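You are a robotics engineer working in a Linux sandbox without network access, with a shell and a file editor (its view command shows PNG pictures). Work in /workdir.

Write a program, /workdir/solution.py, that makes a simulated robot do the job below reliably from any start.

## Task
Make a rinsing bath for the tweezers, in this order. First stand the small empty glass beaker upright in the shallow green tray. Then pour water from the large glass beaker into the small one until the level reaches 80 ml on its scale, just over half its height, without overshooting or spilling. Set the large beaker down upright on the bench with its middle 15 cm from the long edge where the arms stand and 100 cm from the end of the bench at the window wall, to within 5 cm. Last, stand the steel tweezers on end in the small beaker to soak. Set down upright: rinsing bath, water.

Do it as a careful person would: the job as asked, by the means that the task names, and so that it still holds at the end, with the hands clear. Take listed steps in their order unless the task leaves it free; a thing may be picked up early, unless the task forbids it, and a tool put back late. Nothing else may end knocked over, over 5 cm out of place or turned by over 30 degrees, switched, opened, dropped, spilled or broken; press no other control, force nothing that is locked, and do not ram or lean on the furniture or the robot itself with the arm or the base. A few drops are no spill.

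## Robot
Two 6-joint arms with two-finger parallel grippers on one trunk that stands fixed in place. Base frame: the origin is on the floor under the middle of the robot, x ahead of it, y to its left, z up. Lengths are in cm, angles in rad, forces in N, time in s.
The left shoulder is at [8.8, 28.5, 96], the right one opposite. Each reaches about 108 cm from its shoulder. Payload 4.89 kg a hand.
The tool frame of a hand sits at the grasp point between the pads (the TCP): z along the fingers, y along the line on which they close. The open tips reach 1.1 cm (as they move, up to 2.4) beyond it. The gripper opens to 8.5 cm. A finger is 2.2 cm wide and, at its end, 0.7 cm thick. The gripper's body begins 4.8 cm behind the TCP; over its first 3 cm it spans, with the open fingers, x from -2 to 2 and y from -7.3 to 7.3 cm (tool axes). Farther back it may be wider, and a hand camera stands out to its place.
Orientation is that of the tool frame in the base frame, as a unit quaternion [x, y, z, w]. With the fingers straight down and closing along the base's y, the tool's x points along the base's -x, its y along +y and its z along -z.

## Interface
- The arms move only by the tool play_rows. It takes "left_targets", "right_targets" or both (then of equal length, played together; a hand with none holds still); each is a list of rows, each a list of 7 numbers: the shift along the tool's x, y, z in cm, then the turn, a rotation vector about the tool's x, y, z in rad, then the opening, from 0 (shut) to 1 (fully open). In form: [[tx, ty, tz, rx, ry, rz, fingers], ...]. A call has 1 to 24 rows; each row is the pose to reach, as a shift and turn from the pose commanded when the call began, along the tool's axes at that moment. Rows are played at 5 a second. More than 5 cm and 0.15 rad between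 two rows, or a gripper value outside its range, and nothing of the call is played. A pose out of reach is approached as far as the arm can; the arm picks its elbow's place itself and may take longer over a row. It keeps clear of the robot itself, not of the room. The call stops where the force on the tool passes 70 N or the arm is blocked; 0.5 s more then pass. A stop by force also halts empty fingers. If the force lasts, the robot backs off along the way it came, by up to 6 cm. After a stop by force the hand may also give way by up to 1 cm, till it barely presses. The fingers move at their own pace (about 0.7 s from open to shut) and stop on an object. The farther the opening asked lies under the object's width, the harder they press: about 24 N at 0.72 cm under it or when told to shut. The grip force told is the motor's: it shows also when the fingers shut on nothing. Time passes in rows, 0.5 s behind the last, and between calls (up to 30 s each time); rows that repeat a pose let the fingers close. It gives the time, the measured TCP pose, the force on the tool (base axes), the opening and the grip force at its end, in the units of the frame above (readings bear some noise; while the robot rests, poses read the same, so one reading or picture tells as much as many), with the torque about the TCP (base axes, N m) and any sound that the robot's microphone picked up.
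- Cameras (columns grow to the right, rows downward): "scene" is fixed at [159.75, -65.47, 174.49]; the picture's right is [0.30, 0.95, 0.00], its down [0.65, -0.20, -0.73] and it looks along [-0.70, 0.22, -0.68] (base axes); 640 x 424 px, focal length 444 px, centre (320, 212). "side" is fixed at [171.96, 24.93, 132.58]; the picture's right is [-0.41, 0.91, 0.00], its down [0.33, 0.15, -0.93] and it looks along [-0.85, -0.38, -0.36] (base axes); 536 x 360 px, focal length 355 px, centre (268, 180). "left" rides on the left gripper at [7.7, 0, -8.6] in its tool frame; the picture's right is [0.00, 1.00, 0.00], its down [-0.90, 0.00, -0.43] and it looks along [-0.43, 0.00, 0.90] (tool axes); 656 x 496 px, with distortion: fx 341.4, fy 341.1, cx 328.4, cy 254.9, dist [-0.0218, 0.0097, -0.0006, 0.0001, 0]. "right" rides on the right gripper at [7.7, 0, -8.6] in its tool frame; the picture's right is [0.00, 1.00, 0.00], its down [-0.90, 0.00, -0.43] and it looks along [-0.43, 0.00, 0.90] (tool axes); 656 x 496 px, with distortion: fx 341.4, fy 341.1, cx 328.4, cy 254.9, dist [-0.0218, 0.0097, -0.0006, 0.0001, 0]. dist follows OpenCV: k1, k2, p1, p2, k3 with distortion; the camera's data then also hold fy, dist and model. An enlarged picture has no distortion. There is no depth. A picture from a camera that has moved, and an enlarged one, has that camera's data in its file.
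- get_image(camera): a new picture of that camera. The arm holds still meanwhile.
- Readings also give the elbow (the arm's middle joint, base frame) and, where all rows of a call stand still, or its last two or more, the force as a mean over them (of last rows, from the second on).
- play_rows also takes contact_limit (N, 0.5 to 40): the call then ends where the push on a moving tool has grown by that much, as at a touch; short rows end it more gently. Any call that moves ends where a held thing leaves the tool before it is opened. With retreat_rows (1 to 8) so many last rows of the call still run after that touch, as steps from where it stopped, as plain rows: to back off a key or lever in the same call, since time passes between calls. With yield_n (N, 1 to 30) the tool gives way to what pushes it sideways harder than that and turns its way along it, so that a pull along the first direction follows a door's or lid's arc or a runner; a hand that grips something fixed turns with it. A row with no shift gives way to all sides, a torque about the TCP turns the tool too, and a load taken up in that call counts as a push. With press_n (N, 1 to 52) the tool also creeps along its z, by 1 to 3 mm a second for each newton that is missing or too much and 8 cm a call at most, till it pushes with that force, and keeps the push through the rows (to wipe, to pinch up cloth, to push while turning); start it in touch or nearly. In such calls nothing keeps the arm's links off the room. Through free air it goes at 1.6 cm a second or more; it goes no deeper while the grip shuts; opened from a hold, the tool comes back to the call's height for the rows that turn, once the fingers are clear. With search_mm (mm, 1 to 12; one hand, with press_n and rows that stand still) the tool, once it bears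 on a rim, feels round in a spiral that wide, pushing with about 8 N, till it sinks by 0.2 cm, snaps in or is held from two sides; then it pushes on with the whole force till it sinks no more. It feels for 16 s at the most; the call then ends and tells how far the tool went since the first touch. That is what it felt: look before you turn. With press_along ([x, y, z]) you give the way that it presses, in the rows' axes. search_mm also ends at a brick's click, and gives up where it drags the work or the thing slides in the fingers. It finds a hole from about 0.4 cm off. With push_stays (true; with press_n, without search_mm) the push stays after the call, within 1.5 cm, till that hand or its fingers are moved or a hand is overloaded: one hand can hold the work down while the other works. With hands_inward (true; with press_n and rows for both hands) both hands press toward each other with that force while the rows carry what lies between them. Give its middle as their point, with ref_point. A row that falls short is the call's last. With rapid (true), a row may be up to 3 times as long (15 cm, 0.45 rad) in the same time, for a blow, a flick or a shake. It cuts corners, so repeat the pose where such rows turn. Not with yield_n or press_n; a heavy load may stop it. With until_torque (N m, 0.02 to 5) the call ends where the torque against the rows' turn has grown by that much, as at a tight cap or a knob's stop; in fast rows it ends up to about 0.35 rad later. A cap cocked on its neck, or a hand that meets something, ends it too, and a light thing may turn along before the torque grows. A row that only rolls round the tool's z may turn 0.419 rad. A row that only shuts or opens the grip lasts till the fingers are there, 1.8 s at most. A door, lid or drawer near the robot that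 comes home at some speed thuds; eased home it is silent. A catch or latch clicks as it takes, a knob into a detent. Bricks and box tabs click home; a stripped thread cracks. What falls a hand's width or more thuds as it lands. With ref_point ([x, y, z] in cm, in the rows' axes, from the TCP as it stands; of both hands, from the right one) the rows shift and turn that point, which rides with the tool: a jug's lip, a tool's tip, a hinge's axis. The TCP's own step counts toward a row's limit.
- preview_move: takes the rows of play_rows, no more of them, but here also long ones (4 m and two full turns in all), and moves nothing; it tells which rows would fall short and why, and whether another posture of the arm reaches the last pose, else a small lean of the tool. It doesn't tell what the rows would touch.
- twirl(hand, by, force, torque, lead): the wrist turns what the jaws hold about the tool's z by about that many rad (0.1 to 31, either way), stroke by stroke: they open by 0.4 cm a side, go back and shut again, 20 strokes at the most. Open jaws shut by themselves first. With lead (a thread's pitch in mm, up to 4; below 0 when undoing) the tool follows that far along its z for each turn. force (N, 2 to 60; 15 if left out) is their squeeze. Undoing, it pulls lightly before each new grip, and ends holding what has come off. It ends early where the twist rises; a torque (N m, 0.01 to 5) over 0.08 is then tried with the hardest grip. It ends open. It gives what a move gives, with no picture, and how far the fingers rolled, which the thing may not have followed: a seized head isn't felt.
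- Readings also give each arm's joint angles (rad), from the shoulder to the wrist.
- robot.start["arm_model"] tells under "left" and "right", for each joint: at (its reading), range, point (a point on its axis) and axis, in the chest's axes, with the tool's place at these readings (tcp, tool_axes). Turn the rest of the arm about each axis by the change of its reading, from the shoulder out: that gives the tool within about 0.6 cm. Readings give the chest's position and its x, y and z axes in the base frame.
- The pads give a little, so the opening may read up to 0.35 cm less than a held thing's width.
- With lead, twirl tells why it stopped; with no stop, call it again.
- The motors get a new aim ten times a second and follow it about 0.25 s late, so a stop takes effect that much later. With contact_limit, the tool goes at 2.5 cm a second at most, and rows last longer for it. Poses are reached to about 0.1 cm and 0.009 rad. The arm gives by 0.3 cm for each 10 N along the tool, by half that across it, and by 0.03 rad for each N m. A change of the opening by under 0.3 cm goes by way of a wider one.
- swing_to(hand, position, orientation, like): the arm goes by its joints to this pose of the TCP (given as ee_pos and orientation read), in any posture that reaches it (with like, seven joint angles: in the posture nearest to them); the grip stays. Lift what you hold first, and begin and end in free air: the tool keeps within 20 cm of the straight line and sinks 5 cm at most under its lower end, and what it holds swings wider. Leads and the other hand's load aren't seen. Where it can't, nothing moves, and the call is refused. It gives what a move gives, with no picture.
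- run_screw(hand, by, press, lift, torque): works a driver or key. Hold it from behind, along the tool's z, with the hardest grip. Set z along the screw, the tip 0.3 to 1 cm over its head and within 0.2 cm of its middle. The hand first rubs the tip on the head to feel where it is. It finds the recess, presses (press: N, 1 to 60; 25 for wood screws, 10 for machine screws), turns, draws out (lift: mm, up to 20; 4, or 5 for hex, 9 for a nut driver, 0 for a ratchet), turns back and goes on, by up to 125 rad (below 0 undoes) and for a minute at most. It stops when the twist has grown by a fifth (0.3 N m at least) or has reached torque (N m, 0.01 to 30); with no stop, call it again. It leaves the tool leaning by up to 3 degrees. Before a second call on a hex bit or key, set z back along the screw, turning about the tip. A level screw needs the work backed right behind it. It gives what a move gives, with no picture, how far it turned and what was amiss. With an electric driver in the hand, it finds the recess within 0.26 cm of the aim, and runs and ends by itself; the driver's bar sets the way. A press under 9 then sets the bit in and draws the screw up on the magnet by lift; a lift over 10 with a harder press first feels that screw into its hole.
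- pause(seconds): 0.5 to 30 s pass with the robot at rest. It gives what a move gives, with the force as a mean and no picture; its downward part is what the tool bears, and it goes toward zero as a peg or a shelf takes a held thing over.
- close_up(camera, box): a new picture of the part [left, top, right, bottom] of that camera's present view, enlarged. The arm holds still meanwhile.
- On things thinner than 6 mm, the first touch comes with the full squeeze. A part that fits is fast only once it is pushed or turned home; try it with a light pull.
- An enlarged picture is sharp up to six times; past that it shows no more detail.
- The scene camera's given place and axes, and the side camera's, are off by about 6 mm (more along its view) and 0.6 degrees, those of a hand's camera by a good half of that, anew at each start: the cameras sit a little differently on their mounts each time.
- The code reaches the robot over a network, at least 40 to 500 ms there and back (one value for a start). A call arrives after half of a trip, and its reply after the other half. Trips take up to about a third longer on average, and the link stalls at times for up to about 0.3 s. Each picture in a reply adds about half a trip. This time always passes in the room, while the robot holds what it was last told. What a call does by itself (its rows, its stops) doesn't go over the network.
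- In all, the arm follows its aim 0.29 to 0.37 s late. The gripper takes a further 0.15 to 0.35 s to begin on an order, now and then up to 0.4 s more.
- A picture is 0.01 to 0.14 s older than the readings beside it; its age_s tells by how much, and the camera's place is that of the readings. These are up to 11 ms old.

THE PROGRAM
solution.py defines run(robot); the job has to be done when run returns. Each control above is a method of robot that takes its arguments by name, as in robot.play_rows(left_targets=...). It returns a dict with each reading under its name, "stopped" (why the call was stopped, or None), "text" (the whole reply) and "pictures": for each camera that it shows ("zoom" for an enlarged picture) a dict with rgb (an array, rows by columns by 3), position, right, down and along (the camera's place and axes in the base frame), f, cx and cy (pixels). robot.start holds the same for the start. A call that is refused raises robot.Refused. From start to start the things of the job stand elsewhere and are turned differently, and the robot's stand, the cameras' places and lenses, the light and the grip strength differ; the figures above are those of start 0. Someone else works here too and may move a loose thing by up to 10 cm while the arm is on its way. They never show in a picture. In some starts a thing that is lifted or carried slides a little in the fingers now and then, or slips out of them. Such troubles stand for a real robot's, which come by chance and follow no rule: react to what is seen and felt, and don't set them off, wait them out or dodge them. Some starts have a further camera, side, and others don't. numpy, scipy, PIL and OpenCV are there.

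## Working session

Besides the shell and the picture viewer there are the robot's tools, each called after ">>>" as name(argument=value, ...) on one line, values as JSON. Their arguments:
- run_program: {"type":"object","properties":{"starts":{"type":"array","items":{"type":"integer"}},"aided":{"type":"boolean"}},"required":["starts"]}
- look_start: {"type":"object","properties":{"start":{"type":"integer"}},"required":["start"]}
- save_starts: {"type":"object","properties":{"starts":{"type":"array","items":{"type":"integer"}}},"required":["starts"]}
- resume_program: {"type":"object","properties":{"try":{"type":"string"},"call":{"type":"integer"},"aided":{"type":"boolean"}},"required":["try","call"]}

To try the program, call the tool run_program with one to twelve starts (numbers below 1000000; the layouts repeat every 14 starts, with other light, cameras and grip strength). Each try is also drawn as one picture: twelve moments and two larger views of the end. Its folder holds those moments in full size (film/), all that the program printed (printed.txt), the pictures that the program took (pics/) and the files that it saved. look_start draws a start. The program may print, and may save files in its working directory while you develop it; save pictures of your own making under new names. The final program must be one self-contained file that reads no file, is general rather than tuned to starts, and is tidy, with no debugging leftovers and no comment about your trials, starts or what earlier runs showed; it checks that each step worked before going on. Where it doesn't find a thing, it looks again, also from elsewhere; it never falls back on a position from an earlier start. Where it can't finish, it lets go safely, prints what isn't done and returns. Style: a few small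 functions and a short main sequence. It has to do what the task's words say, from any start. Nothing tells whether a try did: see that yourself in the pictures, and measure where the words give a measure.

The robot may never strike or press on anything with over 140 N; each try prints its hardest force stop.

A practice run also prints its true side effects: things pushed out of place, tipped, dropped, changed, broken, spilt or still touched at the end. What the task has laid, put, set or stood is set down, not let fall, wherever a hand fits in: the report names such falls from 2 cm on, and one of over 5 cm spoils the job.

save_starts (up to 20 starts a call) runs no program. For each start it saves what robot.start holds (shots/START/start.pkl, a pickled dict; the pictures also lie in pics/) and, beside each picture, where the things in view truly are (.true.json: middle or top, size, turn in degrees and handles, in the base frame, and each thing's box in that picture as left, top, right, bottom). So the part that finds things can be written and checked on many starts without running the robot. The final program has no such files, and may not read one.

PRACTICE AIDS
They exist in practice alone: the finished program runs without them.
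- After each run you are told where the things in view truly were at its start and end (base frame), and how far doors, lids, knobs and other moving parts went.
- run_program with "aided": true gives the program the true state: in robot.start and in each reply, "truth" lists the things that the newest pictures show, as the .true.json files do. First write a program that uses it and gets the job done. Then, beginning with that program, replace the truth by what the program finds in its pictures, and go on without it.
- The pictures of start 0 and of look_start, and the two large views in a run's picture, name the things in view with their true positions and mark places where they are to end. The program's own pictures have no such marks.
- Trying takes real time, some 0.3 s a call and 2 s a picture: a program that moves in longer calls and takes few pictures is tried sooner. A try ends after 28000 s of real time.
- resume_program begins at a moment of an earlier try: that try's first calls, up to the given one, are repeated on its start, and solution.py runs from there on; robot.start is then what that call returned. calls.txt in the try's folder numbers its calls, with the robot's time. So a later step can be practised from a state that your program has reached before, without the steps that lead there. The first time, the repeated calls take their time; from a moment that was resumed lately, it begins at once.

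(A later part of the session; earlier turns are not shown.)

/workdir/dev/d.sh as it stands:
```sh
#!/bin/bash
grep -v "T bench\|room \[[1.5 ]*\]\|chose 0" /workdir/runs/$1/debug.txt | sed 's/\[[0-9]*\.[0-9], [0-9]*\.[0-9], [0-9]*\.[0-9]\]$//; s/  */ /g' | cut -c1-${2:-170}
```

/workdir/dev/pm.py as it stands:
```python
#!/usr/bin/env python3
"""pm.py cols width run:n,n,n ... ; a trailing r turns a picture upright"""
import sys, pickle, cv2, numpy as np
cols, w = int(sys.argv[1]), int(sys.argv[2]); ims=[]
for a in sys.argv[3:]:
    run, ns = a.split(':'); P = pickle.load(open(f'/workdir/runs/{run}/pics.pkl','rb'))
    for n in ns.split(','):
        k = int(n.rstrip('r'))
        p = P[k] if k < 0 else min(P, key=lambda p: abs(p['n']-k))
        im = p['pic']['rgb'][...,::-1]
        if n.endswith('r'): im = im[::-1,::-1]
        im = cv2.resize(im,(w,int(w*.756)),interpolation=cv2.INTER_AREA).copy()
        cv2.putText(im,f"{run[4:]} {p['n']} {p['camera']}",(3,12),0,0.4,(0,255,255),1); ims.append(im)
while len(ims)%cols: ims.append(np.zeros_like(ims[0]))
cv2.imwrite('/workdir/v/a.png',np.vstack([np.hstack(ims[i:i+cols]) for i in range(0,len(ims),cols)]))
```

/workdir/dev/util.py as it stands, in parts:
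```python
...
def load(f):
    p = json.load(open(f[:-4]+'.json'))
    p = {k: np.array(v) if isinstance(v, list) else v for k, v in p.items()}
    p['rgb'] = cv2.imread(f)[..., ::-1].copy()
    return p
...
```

```bash
cd /workdir && for s in 25 27; do echo == $s; dev/d.sh 010_start$s 200 | head -75; done
```

```text
== 25
 0 0.0 T small [32.1 19.6 78.5 -1. ]
 0 0.0 T good [41.2 -6.5 75.2 54. ]
 0 0.0 T water [ 36. 10.3 79.7 131. ]
 0 0.0 T steel [ 41.3 -54.9 75.4 -72. ]
 22 26.1 mount [-0.02 0.28 -0.31 -0.01 -0.01 -0. ]
 22 26.1 mount [-0.06 0.12 -0.33 0. 0.01 0. ]
 22 26.1 bench [28. 74.75] [1. 0.]
 28 36.0 find large beaker [35.7 10.25] 0.57 next 0.21
 28 36.0 find small beaker [32.1 19.55] 0.5 next 0.27
 28 36.0 tray [41.13 -6.56 0.93] 0.97 0.38
 31 42.1 measure small beaker [32.2 19.5] [ 0.1 -0.05] 0.89
 31 42.1 spout 180.0 0.63 0.26
 31 42.1 room [-0.2 -0.2 -0.9 1.5 1.5 -0.9 0.5 1.5 1.5 0.5]
 32 42.1 preview left hand would fall short: row 10, 11, 12, 13, 14, 15, 16, 17, 18, 19, 20, 21, 22, 23, 24 (row 10: joint 6 at its end (1 is at the shoulder); short by 0.2 cm a
 33 42.1 chose 4
 36 49.8 measure small beaker [32.15 19.5 ] [-0.05 0. ] 0.82
 39 54.9 hold left [0.15 0.1 0.05] -2.01 0.78 gap 8.52
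 41 60.9 T small [31.9 19.5 92.6 -1. ] ('l', 79.3)
 42 60.9 hold left [ 0.1 -0.05 -0. ] -1.72 0.72 gap 5.53
 44 66.4 T small [41. -6.5 92.8 -1. ] ('l', 93.4)
 45 66.4 tray [41.07 -6.69 0.93] 0.97 0.34
 46 66.4 hold left [ 0.05 0.05 -0. ] -1.43 0.74 gap 5.53
 47 70.2 T small [40.8 -6.8 92.7 -1. ] ('l', 93.5)
 48 75.8 T small [41. -6.6 81.1 -1. ] ('l', 93.5)
 49 77.0 T small [40.9 -6.6 80.2 -1. ] ('l', 81.8)
 50 79.7 stopped stopped in row 10 (left hand): the force on the tool changed by as much as was asked; the 
 50 79.7 T small [40.9 -6.7 78.9 -1. ] ('l', 81.0)
 51 79.7 hold left [-0.1 -0.1 0.2] -0.57 0.79 gap 5.53
 51 79.7 set down True -0.09
 56 88.1 measure small beaker [40.97 -6.74] [-0.1 -0.05] 0.89
 62 94.9 find large beaker [36.1 10.25] 0.57 next 0.18
 65 99.1 measure large beaker [36.05 10.25] [-0.05 0. ] 0.83
 65 99.1 spout 312.0 0.59 0.24
 69 105.7 measure large beaker [35.85 10.4 ] [-0.2 0.15] 0.77
 72 111.0 hold left [-0.1 0. 0. ] 0.0 0.84 gap 8.53
 74 116.8 T water [ 36. 10.2 91.8 131. ] ('l', 81.3)
 75 116.8 hold left [ 0.2 -0.05 -0.1 ] 0.0 0.79 gap 7.13
 75 116.8 water 4.82 0.79
 80 129.1 stopped stopped in row 23 (right hand): the force on the tool passed its limit at 113 N (the readi
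 80 129.1 T water [ 37.9 -4.5 92. -142. ] ('l', 93.4)
 80 129.1 SETBACK the left arm stopped: stopped in row 23 (right hand): the force on the tool passed its limit at 113 N (the readings are from after the stop) (hand on the other arm); the commanded po
 81 134.8 T water [ 36.1 10.7 91.9 130. ] ('l', 93.7)
 82 140.2 T water [ 36.1 10.4 80.8 131. ] ('l', 93.6)
 83 142.4 stopped stopped in row 8 (left hand): the force on the tool changed by as much as was asked; the c
 83 142.4 T water [ 36.1 10.2 79.8 131. ] ('l', 82.5)
 97 168.0 tray [41.25 -6.56 0.93] 0.89 0.28
100 171.1 measure small beaker [40.95 -6.76] [-0.3 -0.2] 0.89
100 171.1 find large beaker [35.7 10.45] 0.56 next 0.19
103 175.2 measure large beaker [36.1 10.25] [ 0.4 -0.2] 0.83
103 175.2 spout 312.0 0.52 0.28
107 181.7 measure large beaker [35.85 10.45] [-0.25 0.2 ] 0.77
110 187.3 hold left [-0.05 -0.05 0. ] -0.29 0.83 gap 8.5
112 193.0 T water [ 36.1 10.3 91.9 131. ] ('l', 81.3)
113 193.0 hold left [ 0.1 -0.05 -0.15] 0.0 0.79 gap 7.16
113 193.0 water 4.84 0.79
118 205.1 stopped stopped in row 22 (right hand): the force on the tool passed its limit at 88 N (the readin
118 205.1 T water [ 37.5 -4.3 92. -143. ] ('l', 93.5)
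118 205.1 SETBACK the left arm stopped: stopped in row 22 (right hand): the force on the tool passed its limit at 88 N (the readings are from after the stop) (hand on the other arm); the commanded pos
119 210.5 T water [ 36. 10.7 91.9 132. ] ('l', 93.8)
120 215.9 T water [ 36. 10.3 80.7 131. ] ('l', 93.6)
121 218.1 stopped stopped in row 8 (left hand): the force on the tool changed by as much as was asked; the c
121 218.1 T water [ 35.9 10.3 79.8 131. ] ('l', 82.4)
135 243.8 tray [41.19 -6.5 0.94] 0.98 0.29
138 246.9 measure small beaker [40.99 -6.75] [-0.2 -0.25] 0.89
138 246.9 find large beaker [35.7 10.35] 0.63 next 0.26
141 250.9 measure large beaker [36.05 10.4 ] [0.35 0.05] 0.81
141 250.9 spout 310.0 0.59 0.24
145 257.4 measure large beaker [35.8 10.5] [-0.25 0.1 ] 0.74
148 262.7 hold left [-0. 0. -0.05] -0.57 0.84 gap 8.52
150 268.5 T water [ 36. 10.5 91.9 132. ] ('l', 81.4)
151 268.5 hold left [ 0.05 -0.1 -0.1 ] 0.0 0.8 gap 7.06
151 268.5 water 4.84 0.75
152 268.5 preview right hand would fall short: row 24 (row 24: the arm would meet the robot's body; short by 0.4 cm and 0.0 rad; no clear posture reaches the last pose from here;
153 268.5 preview right hand would fall short: row 15, 16, 17, 18, 19, 20, 21, 22, 23, 24 (row 15: the arm would meet the robot's body; short by 0.4 cm and 0.0 rad; no clear post
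154 268.5 chose 2
== 27
 0 0.0 T small [ 43.1 19.9 78.5 -11. ]
 0 0.0 T good [ 42.7 -12.7 75.2 -73. ]
 0 0.0 T water [43. 8.9 79.7 82. ]
 0 0.0 T steel [ 43.8 -38.7 75.4 162. ]
 22 25.4 mount [-0.04 -0.2 0.3 -0.01 0.01 -0. ]
 22 25.4 mount [-0.11 0.3 -0.4 -0. -0. 0. ]
 22 25.4 bench [33. 70.] [1. 0.]
 28 35.0 find large beaker [43.3 9.1] 0.56 next 0.29
 28 35.0 find small beaker [43.5 20. ] 0.47 next 0.22
 28 35.0 tray [ 42.75 -12.5 -1.28] 0.98 0.37
 31 41.0 measure small beaker [43.25 19.95] [-0.25 -0.05] 0.87
 31 41.0 spout 168.0 0.6 0.33
 31 41.0 room [0.2 0.2 0.2 1.5 1.5 0.2 1.5 1.5 1.5 1.5]
 32 41.0 preview left hand would fall short: row 11, 12, 13, 14, 15, 16, 17, 18, 19, 20, 21, 22, 23, 24 (row 11: joint 6 at its end (1 is at the shoulder); short by 0.2 cm and 0
 33 41.0 chose 4
 36 48.4 measure small beaker [43.2 19.95] [-0.05 0. ] 0.83
 39 53.4 hold left [ 0.2 -0.05 -0.15] -2.01 0.73 gap 8.48
 41 59.3 T small [ 43.1 20.1 92.8 -11. ] ('l', 79.3)
 42 59.3 hold left [ 0.25 0.05 -0.35] 0.0 0.69 gap 5.57
 44 65.3 T small [ 42.4 -12.5 92.7 -10. ] ('l', 93.6)
 45 65.3 tray [ 42.81 -12.69 -1.3 ] 0.96 0.34
 46 65.3 hold left [ 0.15 -0.1 -0.3 ] 0.0 0.71 gap 5.57
 48 74.3 T small [ 42.5 -12.5 81. -10. ] ('l', 93.4)
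 49 75.2 T small [ 42.3 -12.6 80.5 -10. ] ('l', 81.8)
 50 78.0 stopped stopped in row 10 (left hand): the force on the tool changed by as much as was asked; the 
 50 78.0 T small [ 42.5 -12.5 78.9 -10. ] ('l', 81.3)
 51 78.0 hold left [-0.25 0.05 0.4 ] -0.57 0.72 gap 5.57
 51 78.0 set down True 0.02
 56 86.2 measure small beaker [ 42.61 -12.39] [-0.2 0.3] 0.9
 62 93.1 find large beaker [43.3 9.1] 0.58 next 0.19
 65 97.4 measure large beaker [43.1 9. ] [-0.2 -0.1] 0.81
 65 97.4 spout 262.0 0.5 0.25
 69 104.0 measure large beaker [43.05 9.1 ] [-0.05 0.1 ] 0.71
 72 109.3 hold left [-0. 0. -0.05] 0.0 0.78 gap 8.54
 74 114.4 T water [43.2 9. 91.9 83. ] ('l', 81.3)
 75 114.4 hold left [ 0.1 0.15 -0.1 ] 0.29 0.78 gap 7.13
 75 114.4 water 4.84 0.67
 76 114.4 preview right hand would fall short: row 24 (row 24: the arm would meet the robot's body; short by 0.4 cm and 0.0 rad; no clear posture reaches the last pose from here;
 77 114.4 preview right hand would fall short: row 12, 13, 14, 15, 16, 17, 18, 19, 20, 21, 22, 23, 24 (row 12: the arm would meet the robot's body; short by 2.9 cm and 0.07 rad; 
 78 114.4 preview right hand would fall short: row 12, 13, 14, 15, 16, 17, 18, 19, 20, 21, 22, 23, 24 (row 12: the arm would meet the robot's body; short by 1.6 cm and 0.052 rad;
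 79 114.4 chose 3
 83 127.4 T water [ 41.4 -9.6 91.9 -171. ] ('l', 93.4)
 84 128.5 stopped stopped in row 3 (left hand): the force on the tool passed its limit at 104 N (the reading
 84 128.5 T water [ 40.3 -8.8 91.1 -160. ] ('l', 93.5)
 84 128.5 SETBACK the left arm stopped: stopped in row 3 (left hand): the force on the tool passed its limit at 104 N (the readings are from after the stop) (hand on the other arm); the commanded pose
 85 134.1 T water [42.6 8.2 92.1 89. ] ('l', 92.8)
 86 136.1 T water [43.1 8.9 91.8 83. ] ('l', 93.8)
 87 141.2 T water [43.1 8.9 80.8 82. ] ('l', 93.5)
 88 143.5 stopped stopped in row 8 (left hand): the force on the tool changed by as much as was asked; the c
 88 143.5 T water [43.1 9. 79.8 83. ] ('l', 82.5)
102 169.0 tray [ 42.69 -12.62 -1.28] 0.97 0.28
105 172.3 measure small beaker [ 42.69 -12.37] [0. 0.25] 0.87
105 172.3 find large beaker [43. 9.] 0.51 next 0.19
108 176.7 measure large beaker [43.25 9.2 ] [0.25 0.2 ] 0.73
108 176.7 spout 262.0 0.54 0.29
112 183.3 measure large beaker [43.15 9.3 ] [-0.1 0.1] 0.64
115 188.8 hold left [ 0.05 -0.1 -0.05] 0.0 0.78 gap 8.55
117 193.8 T water [43.1 9.1 91.8 83. ] ('l', 81.3)
118 193.8 hold left [ 0.25 0.1 -0.15] 0.0 0.75 gap 7.07
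118 193.8 water 4.84 0.64
121 200.1 text right hand out of reach, approached as far as the arm can: row 4 (row 4: the arm would meet the robot's body; short by 0.4 cm and 0.0 rad)
122 200.1 preview left hand would fall short: row 6, 7, 8, 9, 10, 11, 12, 13, 14, 15, 16, 17, 18, 19, 20, 21, 22, 23, 24 (row 6: joint 6 at its end (1 is at the shoulder); short 
123 200.1 preview left hand would fall short: row 6, 7, 8, 9, 10, 11, 12, 13, 14, 15, 16, 17, 18, 19, 20, 21, 22, 23, 24 (row 6: joint 6 at its end (1 is at the shoulder); short 
124 200.1 preview left hand would fall short: row 5, 6, 7, 8, 9, 10, 11, 12, 13, 14, 15, 16, 17, 18, 19, 20, 21, 22, 23, 24 (row 5: joint 6 at its end (1 is at the shoulder); sho
125 200.1 chose 3
126 206.3 T water [ 41.8 -9.9 92. -164. ] ('l', 93.4)
127 207.7 stopped stopped in row 4 (left hand): the force on the tool passed its limit at 97 N (the readings
127 207.7 T water [ 41.6 -10.1 92.1 -153. ] ('l', 93.6)
127 207.7 SETBACK the left arm stopped: stopped in row 4 (left hand): the force on the tool passed its limit at 97 N (the readings are from after the stop) (hand on the other arm); the commanded pose 
128 213.3 T water [43. 7.3 91.9 95. ] ('l', 93.7)
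129 215.6 T water [43.1 9.1 91.9 84. ] ('l', 93.6)
130 221.0 T water [43.2 9. 80.8 84. ] ('l', 93.5)
131 223.3 stopped stopped in row 8 (left hand): the force on the tool changed by as much as was asked; the c
131 223.3 T water [43.2 9. 79.8 84. ] ('l', 82.5)
144 246.5 tray [ 42.69 -12.56 -1.26] 0.95 0.27
```

```bash
cd /workdir; cat runs/010_start25/calls.txt | sed -n 60,110p | cut -c1-200
```

```text
60 91.4 s preview_move
61 94.9 s play_rows
62 95.0 s get_image
63 96.9 s preview_move
64 99.1 s play_rows
65 99.2 s close_up
66 99.5 s preview_move
67 102.2 s play_rows
68 105.7 s play_rows
69 105.8 s close_up
70 109.2 s play_rows
71 111.0 s play_rows
72 111.2 s get_image
73 113.3 s play_rows
74 116.8 s play_rows
75 116.9 s get_image
76 118.5 s preview_move
77 121.9 s play_rows
78 123.9 s play_rows
79 124.1 s preview_move
80 129.1 s play_rows
81 134.8 s play_rows
82 140.2 s play_rows
83 142.4 s play_rows
84 144.3 s play_rows
85 147.1 s play_rows
86 150.5 s play_rows
87 151.8 s play_rows
88 153.8 s play_rows
89 157.0 s play_rows
90 158.9 s play_rows
91 160.7 s play_rows
92 160.8 s preview_move
93 164.3 s play_rows
94 164.4 s get_image
95 164.6 s preview_move
96 168.0 s play_rows
97 168.2 s get_image
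98 168.5 s preview_move
99 171.1 s play_rows
100 171.3 s close_up
101 172.8 s preview_move
102 175.2 s play_rows
103 175.4 s close_up
104 175.7 s preview_move
105 178.3 s play_rows
106 181.7 s play_rows
107 181.8 s close_up
108 185.4 s play_rows
109 187.3 s play_rows
110 187.4 s get_image
```

```bash
cd /workdir && ls runs/010_start25 runs/010_start25/film; for s in 18 19; do echo == $s; dev/d.sh 010_start$s 260 | grep -v " T \| hold \|measure" | sed -n 8,42p; done
```

```text
runs/010_start25:
calls.txt
debug.txt
film
film.png
pics
pics.pkl
printed.txt
solution.py

runs/010_start25/film:
00_0s.png
01_26s.png
02_53s.png
03_83s.png
04_109s.png
05_142s.png
06_190s.png
07_235s.png
08_291s.png
09_367s.png
10_456s.png
11_539s.png
== 18
 44 70.1 tray [40.75 -6.06 -1.25] 0.96 0.35
 49 83.5 stopped stopped in row 8 (left hand): the force on the tool changed by as much as was asked; the c
 50 83.5 set down True 0.04
 61 99.5 find large beaker [42.5 6.2] 0.67 next 0.19
 64 104.1 spout 190.0 0.52 0.18
 74 123.8 water 4.94 0.67
 78 131.0 preview left hand would fall short: row 5, 6, 7, 8, 9, 10, 11, 12, 13, 14, 15, 16, 17, 18, 19, 20, 21, 22, 23, 24 (row 5: joint 6 at its end (1 is at the shoulder); sho
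 79 131.0 preview left hand would fall short: row 4, 5, 6, 7, 8, 9, 10, 11, 12, 13, 14, 15, 16, 17, 18, 19, 20, 21, 22, 23, 24 (row 4: joint 6 at its end (1 is at the shoulder); 
 80 131.0 preview left hand would fall short: row 4, 5, 6, 7, 8, 9, 10, 11, 12, 13, 14, 15, 16, 17, 18, 19, 20, 21, 22, 23, 24 (row 4: joint 6 at its end (1 is at the shoulder); 
 81 131.0 preview left hand would fall short: row 5, 6, 7, 8, 9, 10, 11, 12, 13, 14, 15, 16, 17, 18, 19, 20, 21, 22, 23, 24 (row 5: joint 6 at its end (1 is at the shoulder); sho
 81 131.0 SETBACK the left hand finds no free way to its work
 84 141.8 stopped stopped in row 10 (left hand): the force on the tool changed by as much as was asked; the 
 98 170.6 tray [40.87 -6.32 -1.28] 0.93 0.27
101 174.2 find large beaker [42.7 6.1] 0.67 next 0.19
104 178.5 spout 188.0 0.56 0.24
114 198.7 water 4.9 0.68
118 205.9 preview left hand would fall short: row 5, 6, 7, 8, 9, 10, 11, 12, 13, 14, 15, 16, 17, 18, 19, 20, 21, 22, 23, 24 (row 5: joint 6 at its end (1 is at the shoulder); sho
119 205.9 preview left hand would fall short: row 4, 5, 6, 7, 8, 9, 10, 11, 12, 13, 14, 15, 16, 17, 18, 19, 20, 21, 22, 23, 24 (row 4: joint 6 at its end (1 is at the shoulder); 
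120 205.9 preview left hand would fall short: row 4, 5, 6, 7, 8, 9, 10, 11, 12, 13, 14, 15, 16, 17, 18, 19, 20, 21, 22, 23, 24 (row 4: joint 6 at its end (1 is at the shoulder); 
121 205.9 preview left hand would fall short: row 5, 6, 7, 8, 9, 10, 11, 12, 13, 14, 15, 16, 17, 18, 19, 20, 21, 22, 23, 24 (row 5: joint 6 at its end (1 is at the shoulder); sho
121 205.9 SETBACK the left hand finds no free way to its work
124 216.6 stopped stopped in row 9 (left hand): the force on the tool changed by as much as was asked; the c
138 245.2 tray [40.69 -6.06 -1.23] 0.94 0.27
141 248.6 find large beaker [43. 6.2] 0.63 next 0.24
144 253.2 spout 190.0 0.63 0.25
154 273.6 water 4.88 0.67
158 280.9 preview left hand would fall short: row 4, 5, 6, 7, 8, 9, 10, 11, 12, 13, 14, 15, 16, 17, 18, 19, 20, 21, 22, 23, 24 (row 4: joint 6 at its end (1 is at the shoulder); 
159 280.9 preview left hand would fall short: row 4, 5, 6, 7, 8, 9, 10, 11, 12, 13, 14, 15, 16, 17, 18, 19, 20, 21, 22, 23, 24 (row 4: joint 6 at its end (1 is at the shoulder); 
160 280.9 preview left hand would fall short: row 4, 5, 6, 7, 8, 9, 10, 11, 12, 13, 14, 15, 16, 17, 18, 19, 20, 21, 22, 23, 24 (row 4: joint 6 at its end (1 is at the shoulder); 
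161 280.9 preview left hand would fall short: row 5, 6, 7, 8, 9, 10, 11, 12, 13, 14, 15, 16, 17, 18, 19, 20, 21, 22, 23, 24 (row 5: joint 6 at its end (1 is at the shoulder); sho
161 280.9 SETBACK the left hand finds no free way to its work
164 291.7 stopped stopped in row 9 (left hand): the force on the tool changed by as much as was asked; the c
178 320.9 tray [40.75 -6.2 -1.25] 0.97 0.27
181 324.1 find large beaker [43. 6.1] 0.61 next 0.17
184 328.5 spout 192.0 0.65 0.28
== 19
 44 71.8 tray [50.31 -7.38 -1.06] 0.96 0.38
 49 85.2 stopped stopped in row 8 (left hand): the force on the tool changed by as much as was asked; the c
 50 85.2 set down True 0.02
 61 101.7 find large beaker [52.85 11.9 ] 0.73 next 0.2
 64 106.4 spout 178.0 0.52 0.3
 74 126.8 water 5.12 0.76
 78 134.0 preview left hand would fall short: row 4, 5, 6, 7, 8, 9, 10, 11, 12, 13, 14, 15, 16, 17, 18, 19, 20, 21, 22, 23, 24 (row 4: joint 6 at its end (1 is at the shoulder); 
 79 134.0 preview left hand would fall short: row 4, 5, 6, 7, 8, 9, 10, 11, 12, 13, 14, 15, 16, 17, 18, 19, 20, 21, 22, 23, 24 (row 4: joint 6 at its end (1 is at the shoulder); 
 80 134.0 preview left hand would fall short: row 4, 5, 6, 7, 8, 9, 10, 11, 12, 13, 14, 15, 16, 17, 18, 19, 20, 21, 22, 23, 24 (row 4: joint 6 at its end (1 is at the shoulder); 
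 81 134.0 preview left hand would fall short: row 5, 6, 7, 8, 9, 10, 11, 12, 13, 14, 15, 16, 17, 18, 19, 20, 21, 22, 23, 24 (row 5: joint 6 at its end (1 is at the shoulder); sho
 81 134.0 SETBACK the left hand finds no free way to its work
 84 143.5 stopped stopped in row 3 (left hand): the force on the tool changed by as much as was asked; the c
 99 173.6 tray [50.25 -7.56 -1.07] 0.94 0.28
102 176.9 find large beaker [52.85 12.1 ] 0.62 next 0.2
105 181.5 spout 186.0 0.36 0.33
115 201.6 water 5.06 0.78
119 209.0 preview left hand would fall short: row 5, 6, 7, 8, 9, 10, 11, 12, 13, 14, 15, 16, 17, 18, 19, 20, 21, 22, 23, 24 (row 5: joint 6 at its end (1 is at the shoulder); sho
120 209.0 preview left hand would fall short: row 4, 5, 6, 7, 8, 9, 10, 11, 12, 13, 14, 15, 16, 17, 18, 19, 20, 21, 22, 23, 24 (row 4: joint 6 at its end (1 is at the shoulder); 
121 209.0 preview left hand would fall short: row 4, 5, 6, 7, 8, 9, 10, 11, 12, 13, 14, 15, 16, 17, 18, 19, 20, 21, 22, 23, 24 (row 4: joint 6 at its end (1 is at the shoulder); 
122 209.0 preview left hand would fall short: row 5, 6, 7, 8, 9, 10, 11, 12, 13, 14, 15, 16, 17, 18, 19, 20, 21, 22, 23, 24 (row 5: joint 6 at its end (1 is at the shoulder); sho
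122 209.0 SETBACK the left hand finds no free way to its work
125 219.7 stopped stopped in row 9 (left hand): the force on the tool changed by as much as was asked; the c
139 248.4 tray [50.13 -7.56 -1.07] 0.98 0.28
142 251.6 find large beaker [53.65 12.1 ] 0.6 next 0.23
145 256.1 spout 186.0 0.37 0.25
155 276.9 water 5.1 0.75
159 283.9 preview left hand would fall short: row 4, 5, 6, 7, 8, 9, 10, 11, 12, 13, 14, 15, 16, 17, 18, 19, 20, 21, 22, 23, 24 (row 4: joint 6 at its end (1 is at the shoulder); 
160 283.9 preview left hand would fall short: row 4, 5, 6, 7, 8, 9, 10, 11, 12, 13, 14, 15, 16, 17, 18, 19, 20, 21, 22, 23, 24 (row 4: joint 6 at its end (1 is at the shoulder); 
161 283.9 preview left hand would fall short: row 4, 5, 6, 7, 8, 9, 10, 11, 12, 13, 14, 15, 16, 17, 18, 19, 20, 21, 22, 23, 24 (row 4: joint 6 at its end (1 is at the shoulder); 
162 283.9 preview left hand would fall short: row 5, 6, 7, 8, 9, 10, 11, 12, 13, 14, 15, 16, 17, 18, 19, 20, 21, 22, 23, 24 (row 5: joint 6 at its end (1 is at the shoulder); sho
162 283.9 SETBACK the left hand finds no free way to its work
165 294.5 stopped stopped in row 8 (left hand): the force on the tool changed by as much as was asked; the c
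179 323.3 tray [50.13 -7.5 -1.07] 0.98 0.28
182 326.4 find large beaker [54.05 12.2 ] 0.68 next 0.19
185 331.0 spout 186.0 0.41 0.21
```

```bash
cd /workdir && python3 -c "
import pickle,json
s=pickle.load(open('shots/0/start.pkl','rb'))
print(s.keys())
print(json.dumps(s['arm_model'],default=lambda a:a.tolist())[:3000])
"
```

```text
dict_keys(['stopped', 'text', 'time', 'left_ee_pos', 'left_orientation', 'left_wrist_force', 'left_wrist_torque', 'left_finger_gap', 'left_grasp_force', 'left_joint angles', 'left_elbow', 'right_ee_pos', 'right_orientation', 'right_wrist_force', 'right_wrist_torque', 'right_finger_gap', 'right_grasp_force', 'right_joint angles', 'right_elbow', 'chest position', 'chest axes', 'pictures', 'arm_model'])
{"left": {"at": [-0.20263, -0.06807, 0.0, 1.64602, 1.57795, 1.5708, -0.20263], "range": [[-2.96706, 2.96706], [-1.65806, 1.95477], [0.0, 0.0], [0.03491, 2.86234], [-1.15192, 4.76475], [-2.96706, 2.96706], [-3.05433, 3.05433]], "point": [[6.0, 42.0, 0.0], [8.78, 28.48, 0.0], [8.78, 28.48, 0.0], [3.31, 40.73, 42.4], [41.71, 48.62, 42.12], [44.26, 36.18, 42.12], [54.06, 38.19, 32.12]], "axis": [[0.0, 0.0, -1.0], [-0.2012, 0.9796, 0.0], [0.0, 0.0, 0.0], [-0.2012, 0.9796, 0.0], [0.2012, -0.9796, 0.0], [0.9796, 0.2012, 0.0], [0.0, 0.0001, 1.0]], "slides": [false, false, false, false, false, false, false], "tcp": [54.06, 38.19, 17.91], "tool_axes": [[-1.0, 0.0, 0.0], [0.0, 1.0, -0.0001], [0.0, -0.0001, -1.0]]}, "right": {"at": [0.28449, 0.12357, 0.0, 1.54898, 1.67255, 1.57062, 0.28466], "range": [[-2.96706, 2.96706], [-1.65806, 1.95477], [0.0, 0.0], [0.03491, 2.86234], [-1.15192, 4.76475], [-2.96706, 2.96706], [-3.05433, 3.05433]], "point": [[6.0, -42.0, 0.0], [2.13, -28.76, 0.0], [2.13, -28.76, 0.0], [10.83, -39.86, 42.18], [48.26, -28.91, 38.2], [44.69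, -16.72, 38.2], [54.29, -13.91, 28.2]], "axis": [[0.0, 0.0, 1.0], [-0.2807, 0.9598, 0.0], [0.0, 0.0, 0.0], [-0.2807, 0.9598, 0.0], [0.2807, -0.9598, 0.0], [-0.9598, -0.2807, -0.0001], [0.0, 0.0002, -1.0]], "slides": [false, false, false, false, false, false, false], "tcp": [54.29, -13.91, 13.99], "tool_axes": [[-1.0, 0.0001, 0.0], [0.0001, 1.0, 0.0002], [0.0, 0.0002, -1.0]]}}
```

```bash
cd /workdir && for s in 18 19 22 21 26; do echo == $s; grep "preview" runs/010_start$s/debug.txt | sed 's/row [0-9, ]*(/(/' | cut -c1-200| head -8; done; for s in 17 21; do echo == $s;  grep "level\|portion\|water \|hold left\|bath" runs/010_start$s/debug.txt | grep -v " T " | cut -c1-150 | tail -22; done
```

```text
== 18
 78  131.0    preview left hand would fall short: (row 5: joint 6 at its end (1 is at the shoulder); sho
 79  131.0    preview left hand would fall short: (row 4: joint 6 at its end (1 is at the shoulder); 
 80  131.0    preview left hand would fall short: (row 4: joint 6 at its end (1 is at the shoulder); 
 81  131.0    preview left hand would fall short: (row 5: joint 6 at its end (1 is at the shoulder); sho
118  205.9    preview left hand would fall short: (row 5: joint 6 at its end (1 is at the shoulder); sho
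119  205.9    preview left hand would fall short: (row 4: joint 6 at its end (1 is at the shoulder); 
120  205.9    preview left hand would fall short: (row 4: joint 6 at its end (1 is at the shoulder); 
121  205.9    preview left hand would fall short: (row 5: joint 6 at its end (1 is at the shoulder); sho
== 19
 78  134.0    preview left hand would fall short: (row 4: joint 6 at its end (1 is at the shoulder); 
 79  134.0    preview left hand would fall short: (row 4: joint 6 at its end (1 is at the shoulder); 
 80  134.0    preview left hand would fall short: (row 4: joint 6 at its end (1 is at the shoulder); 
 81  134.0    preview left hand would fall short: (row 5: joint 6 at its end (1 is at the shoulder); sho
119  209.0    preview left hand would fall short: (row 5: joint 6 at its end (1 is at the shoulder); sho
120  209.0    preview left hand would fall short: (row 4: joint 6 at its end (1 is at the shoulder); 
121  209.0    preview left hand would fall short: (row 4: joint 6 at its end (1 is at the shoulder); 
122  209.0    preview left hand would fall short: (row 5: joint 6 at its end (1 is at the shoulder); sho
== 22
 78  129.2    preview left hand would fall short: (row 6: joint 6 at its end (1 is at the shoulder); short 
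 79  129.2    preview left hand would fall short: (row 6: joint 6 at its end (1 is at the shoulder); short 
 80  129.2    preview left hand would fall short: (row 5: joint 6 at its end (1 is at the shoulder); sho
 81  129.2    preview left hand would fall short: (row 6: joint 6 at its end (1 is at the shoulder); short 
118  199.3    preview left hand would fall short: (row 6: joint 6 at its end (1 is at the shoulder); short 
119  199.3    preview left hand would fall short: (row 6: joint 6 at its end (1 is at the shoulder); short 
120  199.3    preview left hand would fall short: (row 5: joint 6 at its end (1 is at the shoulder); sho
121  199.3    preview left hand would fall short: (row 6: joint 6 at its end (1 is at the shoulder); short 
== 21
 97  157.9    preview left hand would fall short: (row 6: joint 6 at its end (1 is at the shoulder); short 
 98  157.9    preview left hand would fall short: (row 5: joint 6 at its end (1 is at the shoulder); sho
 99  157.9    preview left hand would fall short: (row 5: joint 6 at its end (1 is at the shoulder); sho
100  157.9    preview left hand would fall short: (row 6: joint 6 at its end (1 is at the shoulder); short 
137  226.0    preview left hand would fall short: (row 6: joint 6 at its end (1 is at the shoulder); short 
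138  226.0    preview left hand would fall short: (row 5: joint 6 at its end (1 is at the shoulder); sho
139  226.0    preview left hand would fall short: (row 5: joint 6 at its end (1 is at the shoulder); sho
140  226.0    preview left hand would fall short: (row 6: joint 6 at its end (1 is at the shoulder); short 
== 26
 56   84.5    preview left hand would fall short: (row 12: joint 6 at its end (1 is at the shoulder); short by 0.7 cm and 2.513
 57   84.5    preview left hand would fall short: (row 10: joint 6 at its end (1 is at the shoulder); short by 0.8 cm a
 67   97.3    preview left hand would fall short: (row 12: joint 6 at its end (1 is at the shoulder); short by 0.1 cm and 0.646
 68   97.3    preview left hand would fall short: (row 11: joint 6 at its end (1 is at the shoulder); short by 0.2 cm and 0
 69   97.3    preview left hand would fall short: (row 12: joint 6 at its end (1 is at the shoulder); short by 0.3 cm and 0.768
 87  122.5    preview left hand would fall short: (row 12: joint 6 at its end (1 is at the shoulder); short by 0.2 cm and 0.646
 88  122.5    preview left hand would fall short: (row 11: joint 6 at its end (1 is at the shoulder); short by 0.2 cm and 0
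 89  122.5    preview left hand would fall short: (row 12: joint 6 at its end (1 is at the shoulder); short by 0.3 cm and 0.768
== 17
 74  121.1 hold left [ 0.4   0.15 -0.2 ] 0.86 0.8 gap 7.06
 74  121.1 water 4.88 0.89
 80  133.3 bath [-0.05 -0.1 ] 0.68
 81  133.3 hold left [ 0.05 -0.1  -0.15] 0.86 0.83 gap 7.06
 85  144.0 hold left [-0.05 -0.05  0.05] 0.0 0.81 gap 7.06
 86  144.0 bath [-0.05 -0.05] 0.65
 88  151.3 bath [-0.1  -0.05] 0.59
 91  157.8 bath [-0.1 -0.1] 0.62
 91  157.8 level 55.5 0.85
 91  157.8 portion 66.78 67.0 55.5 169.96
 92  157.8 hold left [ 0.1  -0.15  0.05] -2.58 0.75 gap 6.96
 93  157.8 bath [-0.05 -0.05] 0.62
 95  164.2 bath [-0.1  -0.05] 0.64
 98  170.7 bath [-0.1  -0.05] 0.66
 98  170.7 level 92.5 0.63
 98  170.7 portion 71.27 80.5 92.5 169.96
100  175.4 bath [-0.05 -0.1 ] 0.66
100  175.4 level 92.0 0.62
107  186.5 hold left [ 0.2  0.1 -0.3] 2.29 0.79 gap 6.96
111  197.4 hold left [-0.    0.1  -0.05] 0.29 0.8 gap 6.96
138  246.4 bath [ 0.2  -0.05] 0.63
147  262.7 in bath [0.43 0.53 0.59 0.62 0.64 0.62 0.61 0.61 0.6  0.6  0.61]
== 21
293  490.0 level 56.0 0.87
293  490.0 portion 64.26 80.5 56.0 172.14
294  490.0 hold left [-0.05 -0.05 -0.05] -0.29 0.72 gap 6.76
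295  490.0 bath [0.05 0.05] 0.83
297  496.6 bath [0.05 0.05] 0.84
300  502.6 bath [0.05 0.05] 0.83
300  502.6 level 76.5 0.84
300  502.6 portion 68.86 80.5 76.5 172.14
301  502.6 hold left [-0.   -0.05 -0.05] 0.0 0.75 gap 6.76
302  502.6 bath [0.05 0.05] 0.84
304  508.9 bath [0.05 0.05] 0.83
307  511.8 bath [0.05 0.05] 0.84
307  511.8 level 91.0 0.71
307  511.8 portion 69.71 80.5 91.0 172.14
309  516.6 bath [0.05 0.05] 0.87
309  516.6 level 82.5 0.86
340  576.7 hold left [ 0.45  0.05 -0.2 ] 2.29 0.8 gap 8.52
343  582.3 hold left [ 0.35  0.1  -0.1 ] 0.29 0.74 gap 7.06
348  590.4 hold left [ 0.35  0.1  -0.1 ] 0.29 0.72 gap 7.02
352  601.1 hold left [ 0.3   0.05 -0.15] 0.0 0.75 gap 7.02
379  648.1 bath [ 0.05 -0.1 ] 0.66
388  665.1 in bath [0.34 0.41 0.54 0.57 0.63 0.66 0.65 0.64 0.63 0.62 0.6 ]
```

View /workdir/runs/010_start25/film.png

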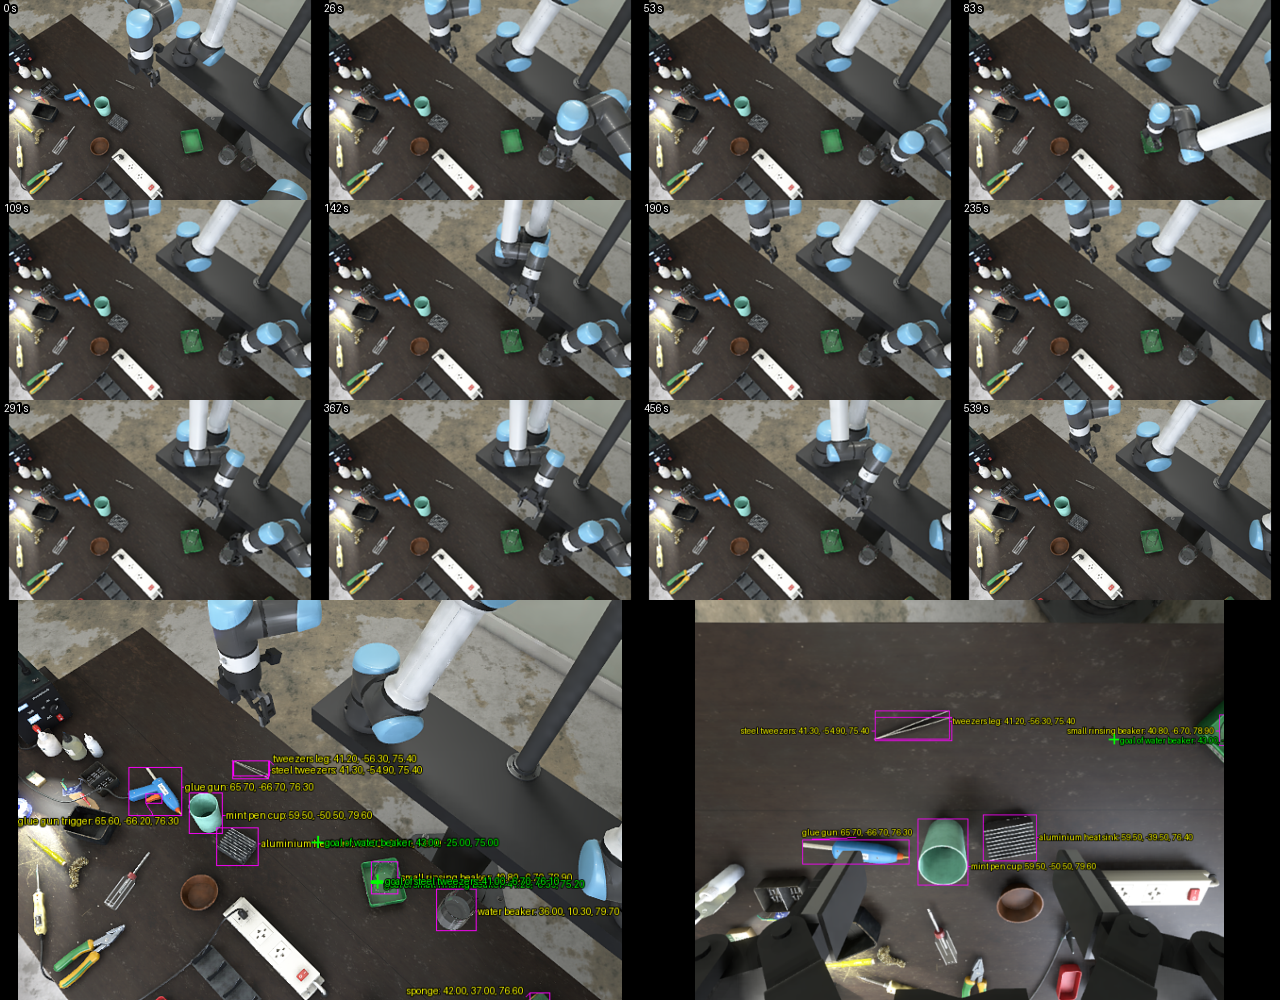

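```bash
cd /workdir && sed -n 286,312p runs/010_start21/calls.txt | tr '\n' ';'; echo; dev/d.sh 010_start21 200 | awk '$1>=268 && $1<=345'; echo; dev/d.sh 010_start17 200 | awk '$1>=72 && $1<=112'; python3 dev/pm.py 4 400 010_start17:88,91,95,98 010_start21:300,304,307,309
```

```text
286 479.8 s close_up;287 480.1 s get_image;288 481.5 s close_up;289 486.1 s play_rows;290 486.2 s close_up;291 488.1 s play_rows;292 490.0 s play_rows;293 490.2 s close_up;294 490.4 s get_image;295 491.9 s close_up;296 496.6 s play_rows;297 496.7 s close_up;298 498.0 s play_rows;299 502.6 s play_rows;300 502.7 s close_up;301 502.9 s get_image;302 504.2 s close_up;303 508.9 s play_rows;304 509.0 s close_up;305 510.8 s play_rows;306 511.8 s play_rows;307 511.9 s close_up;308 516.6 s play_rows;309 516.7 s close_up;310 516.9 s preview_move;311 518.9 s play_rows;312 522.1 s play_rows;
268 450.0 T water [56.6 -8.8 85.5 3. ] ('l', 85.4)
269 450.0 bath [0. 0.05] 0.81
270 452.0 T water [56.4 -8.7 85.4 2. ] ('l', 86.4)
271 456.7 T water [56.7 -8.7 85. -5. ] ('l', 86.3)
272 456.7 bath [0. 0.05] 0.82
272 456.7 level 57.0 0.88
272 456.7 portion 65.89 67.0 57.0 172.14
273 456.7 hold left [ 0.3 0.05 -0.3 ] -0.86 0.72 gap 6.8
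274 456.7 bath [0. 0.05] 0.83
275 459.5 text left hand out of reach, approached as far as the arm can: row 1 (row 1: joint 6 at its end (1 is at the shoulder); short by 0.5 cm and 0.017 rad)
276 459.5 bath [0. 0.05] 0.83
277 461.3 T water [56.5 -8.8 85.5 -5. ] ('l', 86.2)
278 466.9 T water [ 56.9 -8.8 85.3 -10. ] ('l', 86.7)
279 466.9 bath [0. 0.05] 0.85
279 466.9 level 56.5 0.88
279 466.9 portion 55.25 80.5 56.5 172.14
280 466.9 hold left [-0.1 0.05 -0. ] 0.0 0.7 gap 6.76
281 466.9 bath [0. 0.05] 0.84
282 473.3 T water [56.5 -8.6 85.6 -2. ] ('l', 86.7)
283 473.3 bath [0.05 0.05] 0.83
285 479.7 T water [56.6 -8.6 85.5 -8. ] ('l', 86.7)
286 479.7 bath [0.05 0.05] 0.85
286 479.7 level 56.0 0.87
286 479.7 portion 59.64 80.5 56.0 172.14
287 479.7 hold left [-0.05 0. -0.05] 0.29 0.71 gap 6.76
288 479.7 bath [0. 0.05] 0.84
289 486.1 T water [56.4 -8.6 85.8 2. ] ('l', 86.8)
290 486.1 bath [0.05 0.05] 0.84
292 490.0 text left hand out of reach, approached as far as the arm can: row 1 (row 1: joint 6 at its end (1 is at the shoulder); short by 0.3 cm and 0.035 rad)
293 490.0 bath [0.05 0.05] 0.84
293 490.0 level 56.0 0.87
293 490.0 portion 64.26 80.5 56.0 172.14
294 490.0 hold left [-0.05 -0.05 -0.05] -0.29 0.72 gap 6.76
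295 490.0 bath [0.05 0.05] 0.83
296 496.6 T water [56.2 -8.6 86. 7. ] ('l', 86.8)
297 496.6 bath [0.05 0.05] 0.84
298 498.0 text left hand out of reach, approached as far as the arm can: row 2 (row 2: joint 6 at its end (1 is at the shoulder); short by 0.3 cm and 0.017 rad)
299 502.6 T water [56.5 -8.7 85.5 -3. ] ('l', 86.8)
300 502.6 bath [0.05 0.05] 0.83
300 502.6 level 76.5 0.84
300 502.6 portion 68.86 80.5 76.5 172.14
301 502.6 hold left [-0. -0.05 -0.05] 0.0 0.75 gap 6.76
302 502.6 bath [0.05 0.05] 0.84
303 508.9 T water [56.3 -8.6 86.1 8. ] ('l', 86.6)
304 508.9 bath [0.05 0.05] 0.83
305 510.8 T water [56.2 -8.5 85.9 8. ] ('l', 86.9)
306 511.8 text left hand out of reach, approached as far as the arm can: row 1 (row 1: joint 6 at its end (1 is at the shoulder); short by 0.3 cm and 0.035 rad)
307 511.8 bath [0.05 0.05] 0.84
307 511.8 level 91.0 0.71
307 511.8 portion 69.71 80.5 91.0 172.14
308 516.6 T water [ 58.5 -10. 83.8 -14. ] ('l', 86.7)
309 516.6 bath [0.05 0.05] 0.87
309 516.6 level 82.5 0.86
314 523.2 text left hand out of reach, approached as far as the arm can: row 1 (row 1: joint 6 at its end (1 is at the shoulder); short by 0.6 cm and 0.035 rad)
314 523.2 SETBACK the left hand fell short of its aim
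315 525.6 T water [ 58.5 -9.9 91.6 -14. ] ('l', 85.7)
316 531.0 T water [54.1 14. 91.6 73. ] ('l', 93.5)
317 536.2 T water [54.2 14. 81. 73. ] ('l', 93.5)
318 538.7 stopped stopped in row 9 (left hand): the force on the tool changed by as much as was asked; the c
318 538.7 T water [54.2 14. 79.8 73. ] ('l', 82.8)
330 560.3 find large beaker [54.3 14.2] 0.66 next 0.19
333 564.3 measure large beaker [54.4 14.05] [ 0.1 -0.15] 0.9
333 564.3 spout 248.0 0.61 0.2
333 564.3 room [0.5 0.3 1. ]
334 564.3 chose 2
337 571.2 measure large beaker [54.4 14.3] [0. 0.25] 0.72
340 576.7 hold left [ 0.45 0.05 -0.2 ] 2.29 0.8 gap 8.52
342 582.3 T water [54.3 13.9 91.9 72. ] ('l', 81.3)
343 582.3 hold left [ 0.35 0.1 -0.1 ] 0.29 0.74 gap 7.06

 73 121.1 T water [ 58.5 16.9 91.8 -162. ] ('l', 81.4)
 74 121.1 hold left [ 0.4 0.15 -0.2 ] 0.86 0.8 gap 7.06
 74 121.1 water 4.88 0.89
 79 133.3 T water [ 59.1 -19. 91.7 -92. ] ('l', 93.4)
 80 133.3 bath [-0.05 -0.1 ] 0.68
 81 133.3 hold left [ 0.05 -0.1 -0.15] 0.86 0.83 gap 7.06
 82 136.8 T water [ 59. -19. 91.9 -92. ] ('l', 93.4)
 83 139.2 T water [ 59. -18.8 83.9 -92. ] ('l', 93.5)
 84 144.0 T water [ 59. -16.8 85.5 -92. ] ('l', 85.5)
 85 144.0 hold left [-0.05 -0.05 0.05] 0.0 0.81 gap 7.06
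 86 144.0 bath [-0.05 -0.05] 0.65
 87 151.3 T water [ 59.1 -16.3 85.7 -100. ] ('l', 86.8)
 88 151.3 bath [-0.1 -0.05] 0.59
 90 157.8 T water [ 59. -16.5 85.4 -97. ] ('l', 86.8)
 91 157.8 bath [-0.1 -0.1] 0.62
 91 157.8 level 55.5 0.85
 91 157.8 portion 66.78 67.0 55.5 169.96
 92 157.8 hold left [ 0.1 -0.15 0.05] -2.58 0.75 gap 6.96
 93 157.8 bath [-0.05 -0.05] 0.62
 94 164.2 T water [ 59. -16.3 86. -102. ] ('l', 86.8)
 95 164.2 bath [-0.1 -0.05] 0.64
 97 170.7 T water [ 58.8 -16.6 85.7 -99. ] ('l', 87.0)
 98 170.7 bath [-0.1 -0.05] 0.66
 98 170.7 level 92.5 0.63
 98 170.7 portion 71.27 80.5 92.5 169.96
 99 175.4 T water [ 58.9 -19. 83.7 -94. ] ('l', 86.8)
100 175.4 bath [-0.05 -0.1 ] 0.66
100 175.4 level 92.0 0.62
105 184.1 T water [ 59. -19. 91.6 -94. ] ('l', 85.4)
106 186.5 T water [ 53. -25. 91.8 -94. ] ('l', 93.4)
107 186.5 hold left [ 0.2 0.1 -0.3] 2.29 0.79 gap 6.96
108 189.7 T water [ 53.1 -25.2 91.9 -94. ] ('l', 93.5)
109 194.9 T water [ 53. -25.1 80.9 -94. ] ('l', 93.6)
110 197.4 stopped stopped in row 9 (left hand): the force on the tool changed by as much as was asked; the c
110 197.4 T water [ 53. -25.1 79.8 -94. ] ('l', 82.6)
111 197.4 hold left [-0. 0.1 -0.05] 0.29 0.8 gap 6.96
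111 197.4 set down True 0.08
```

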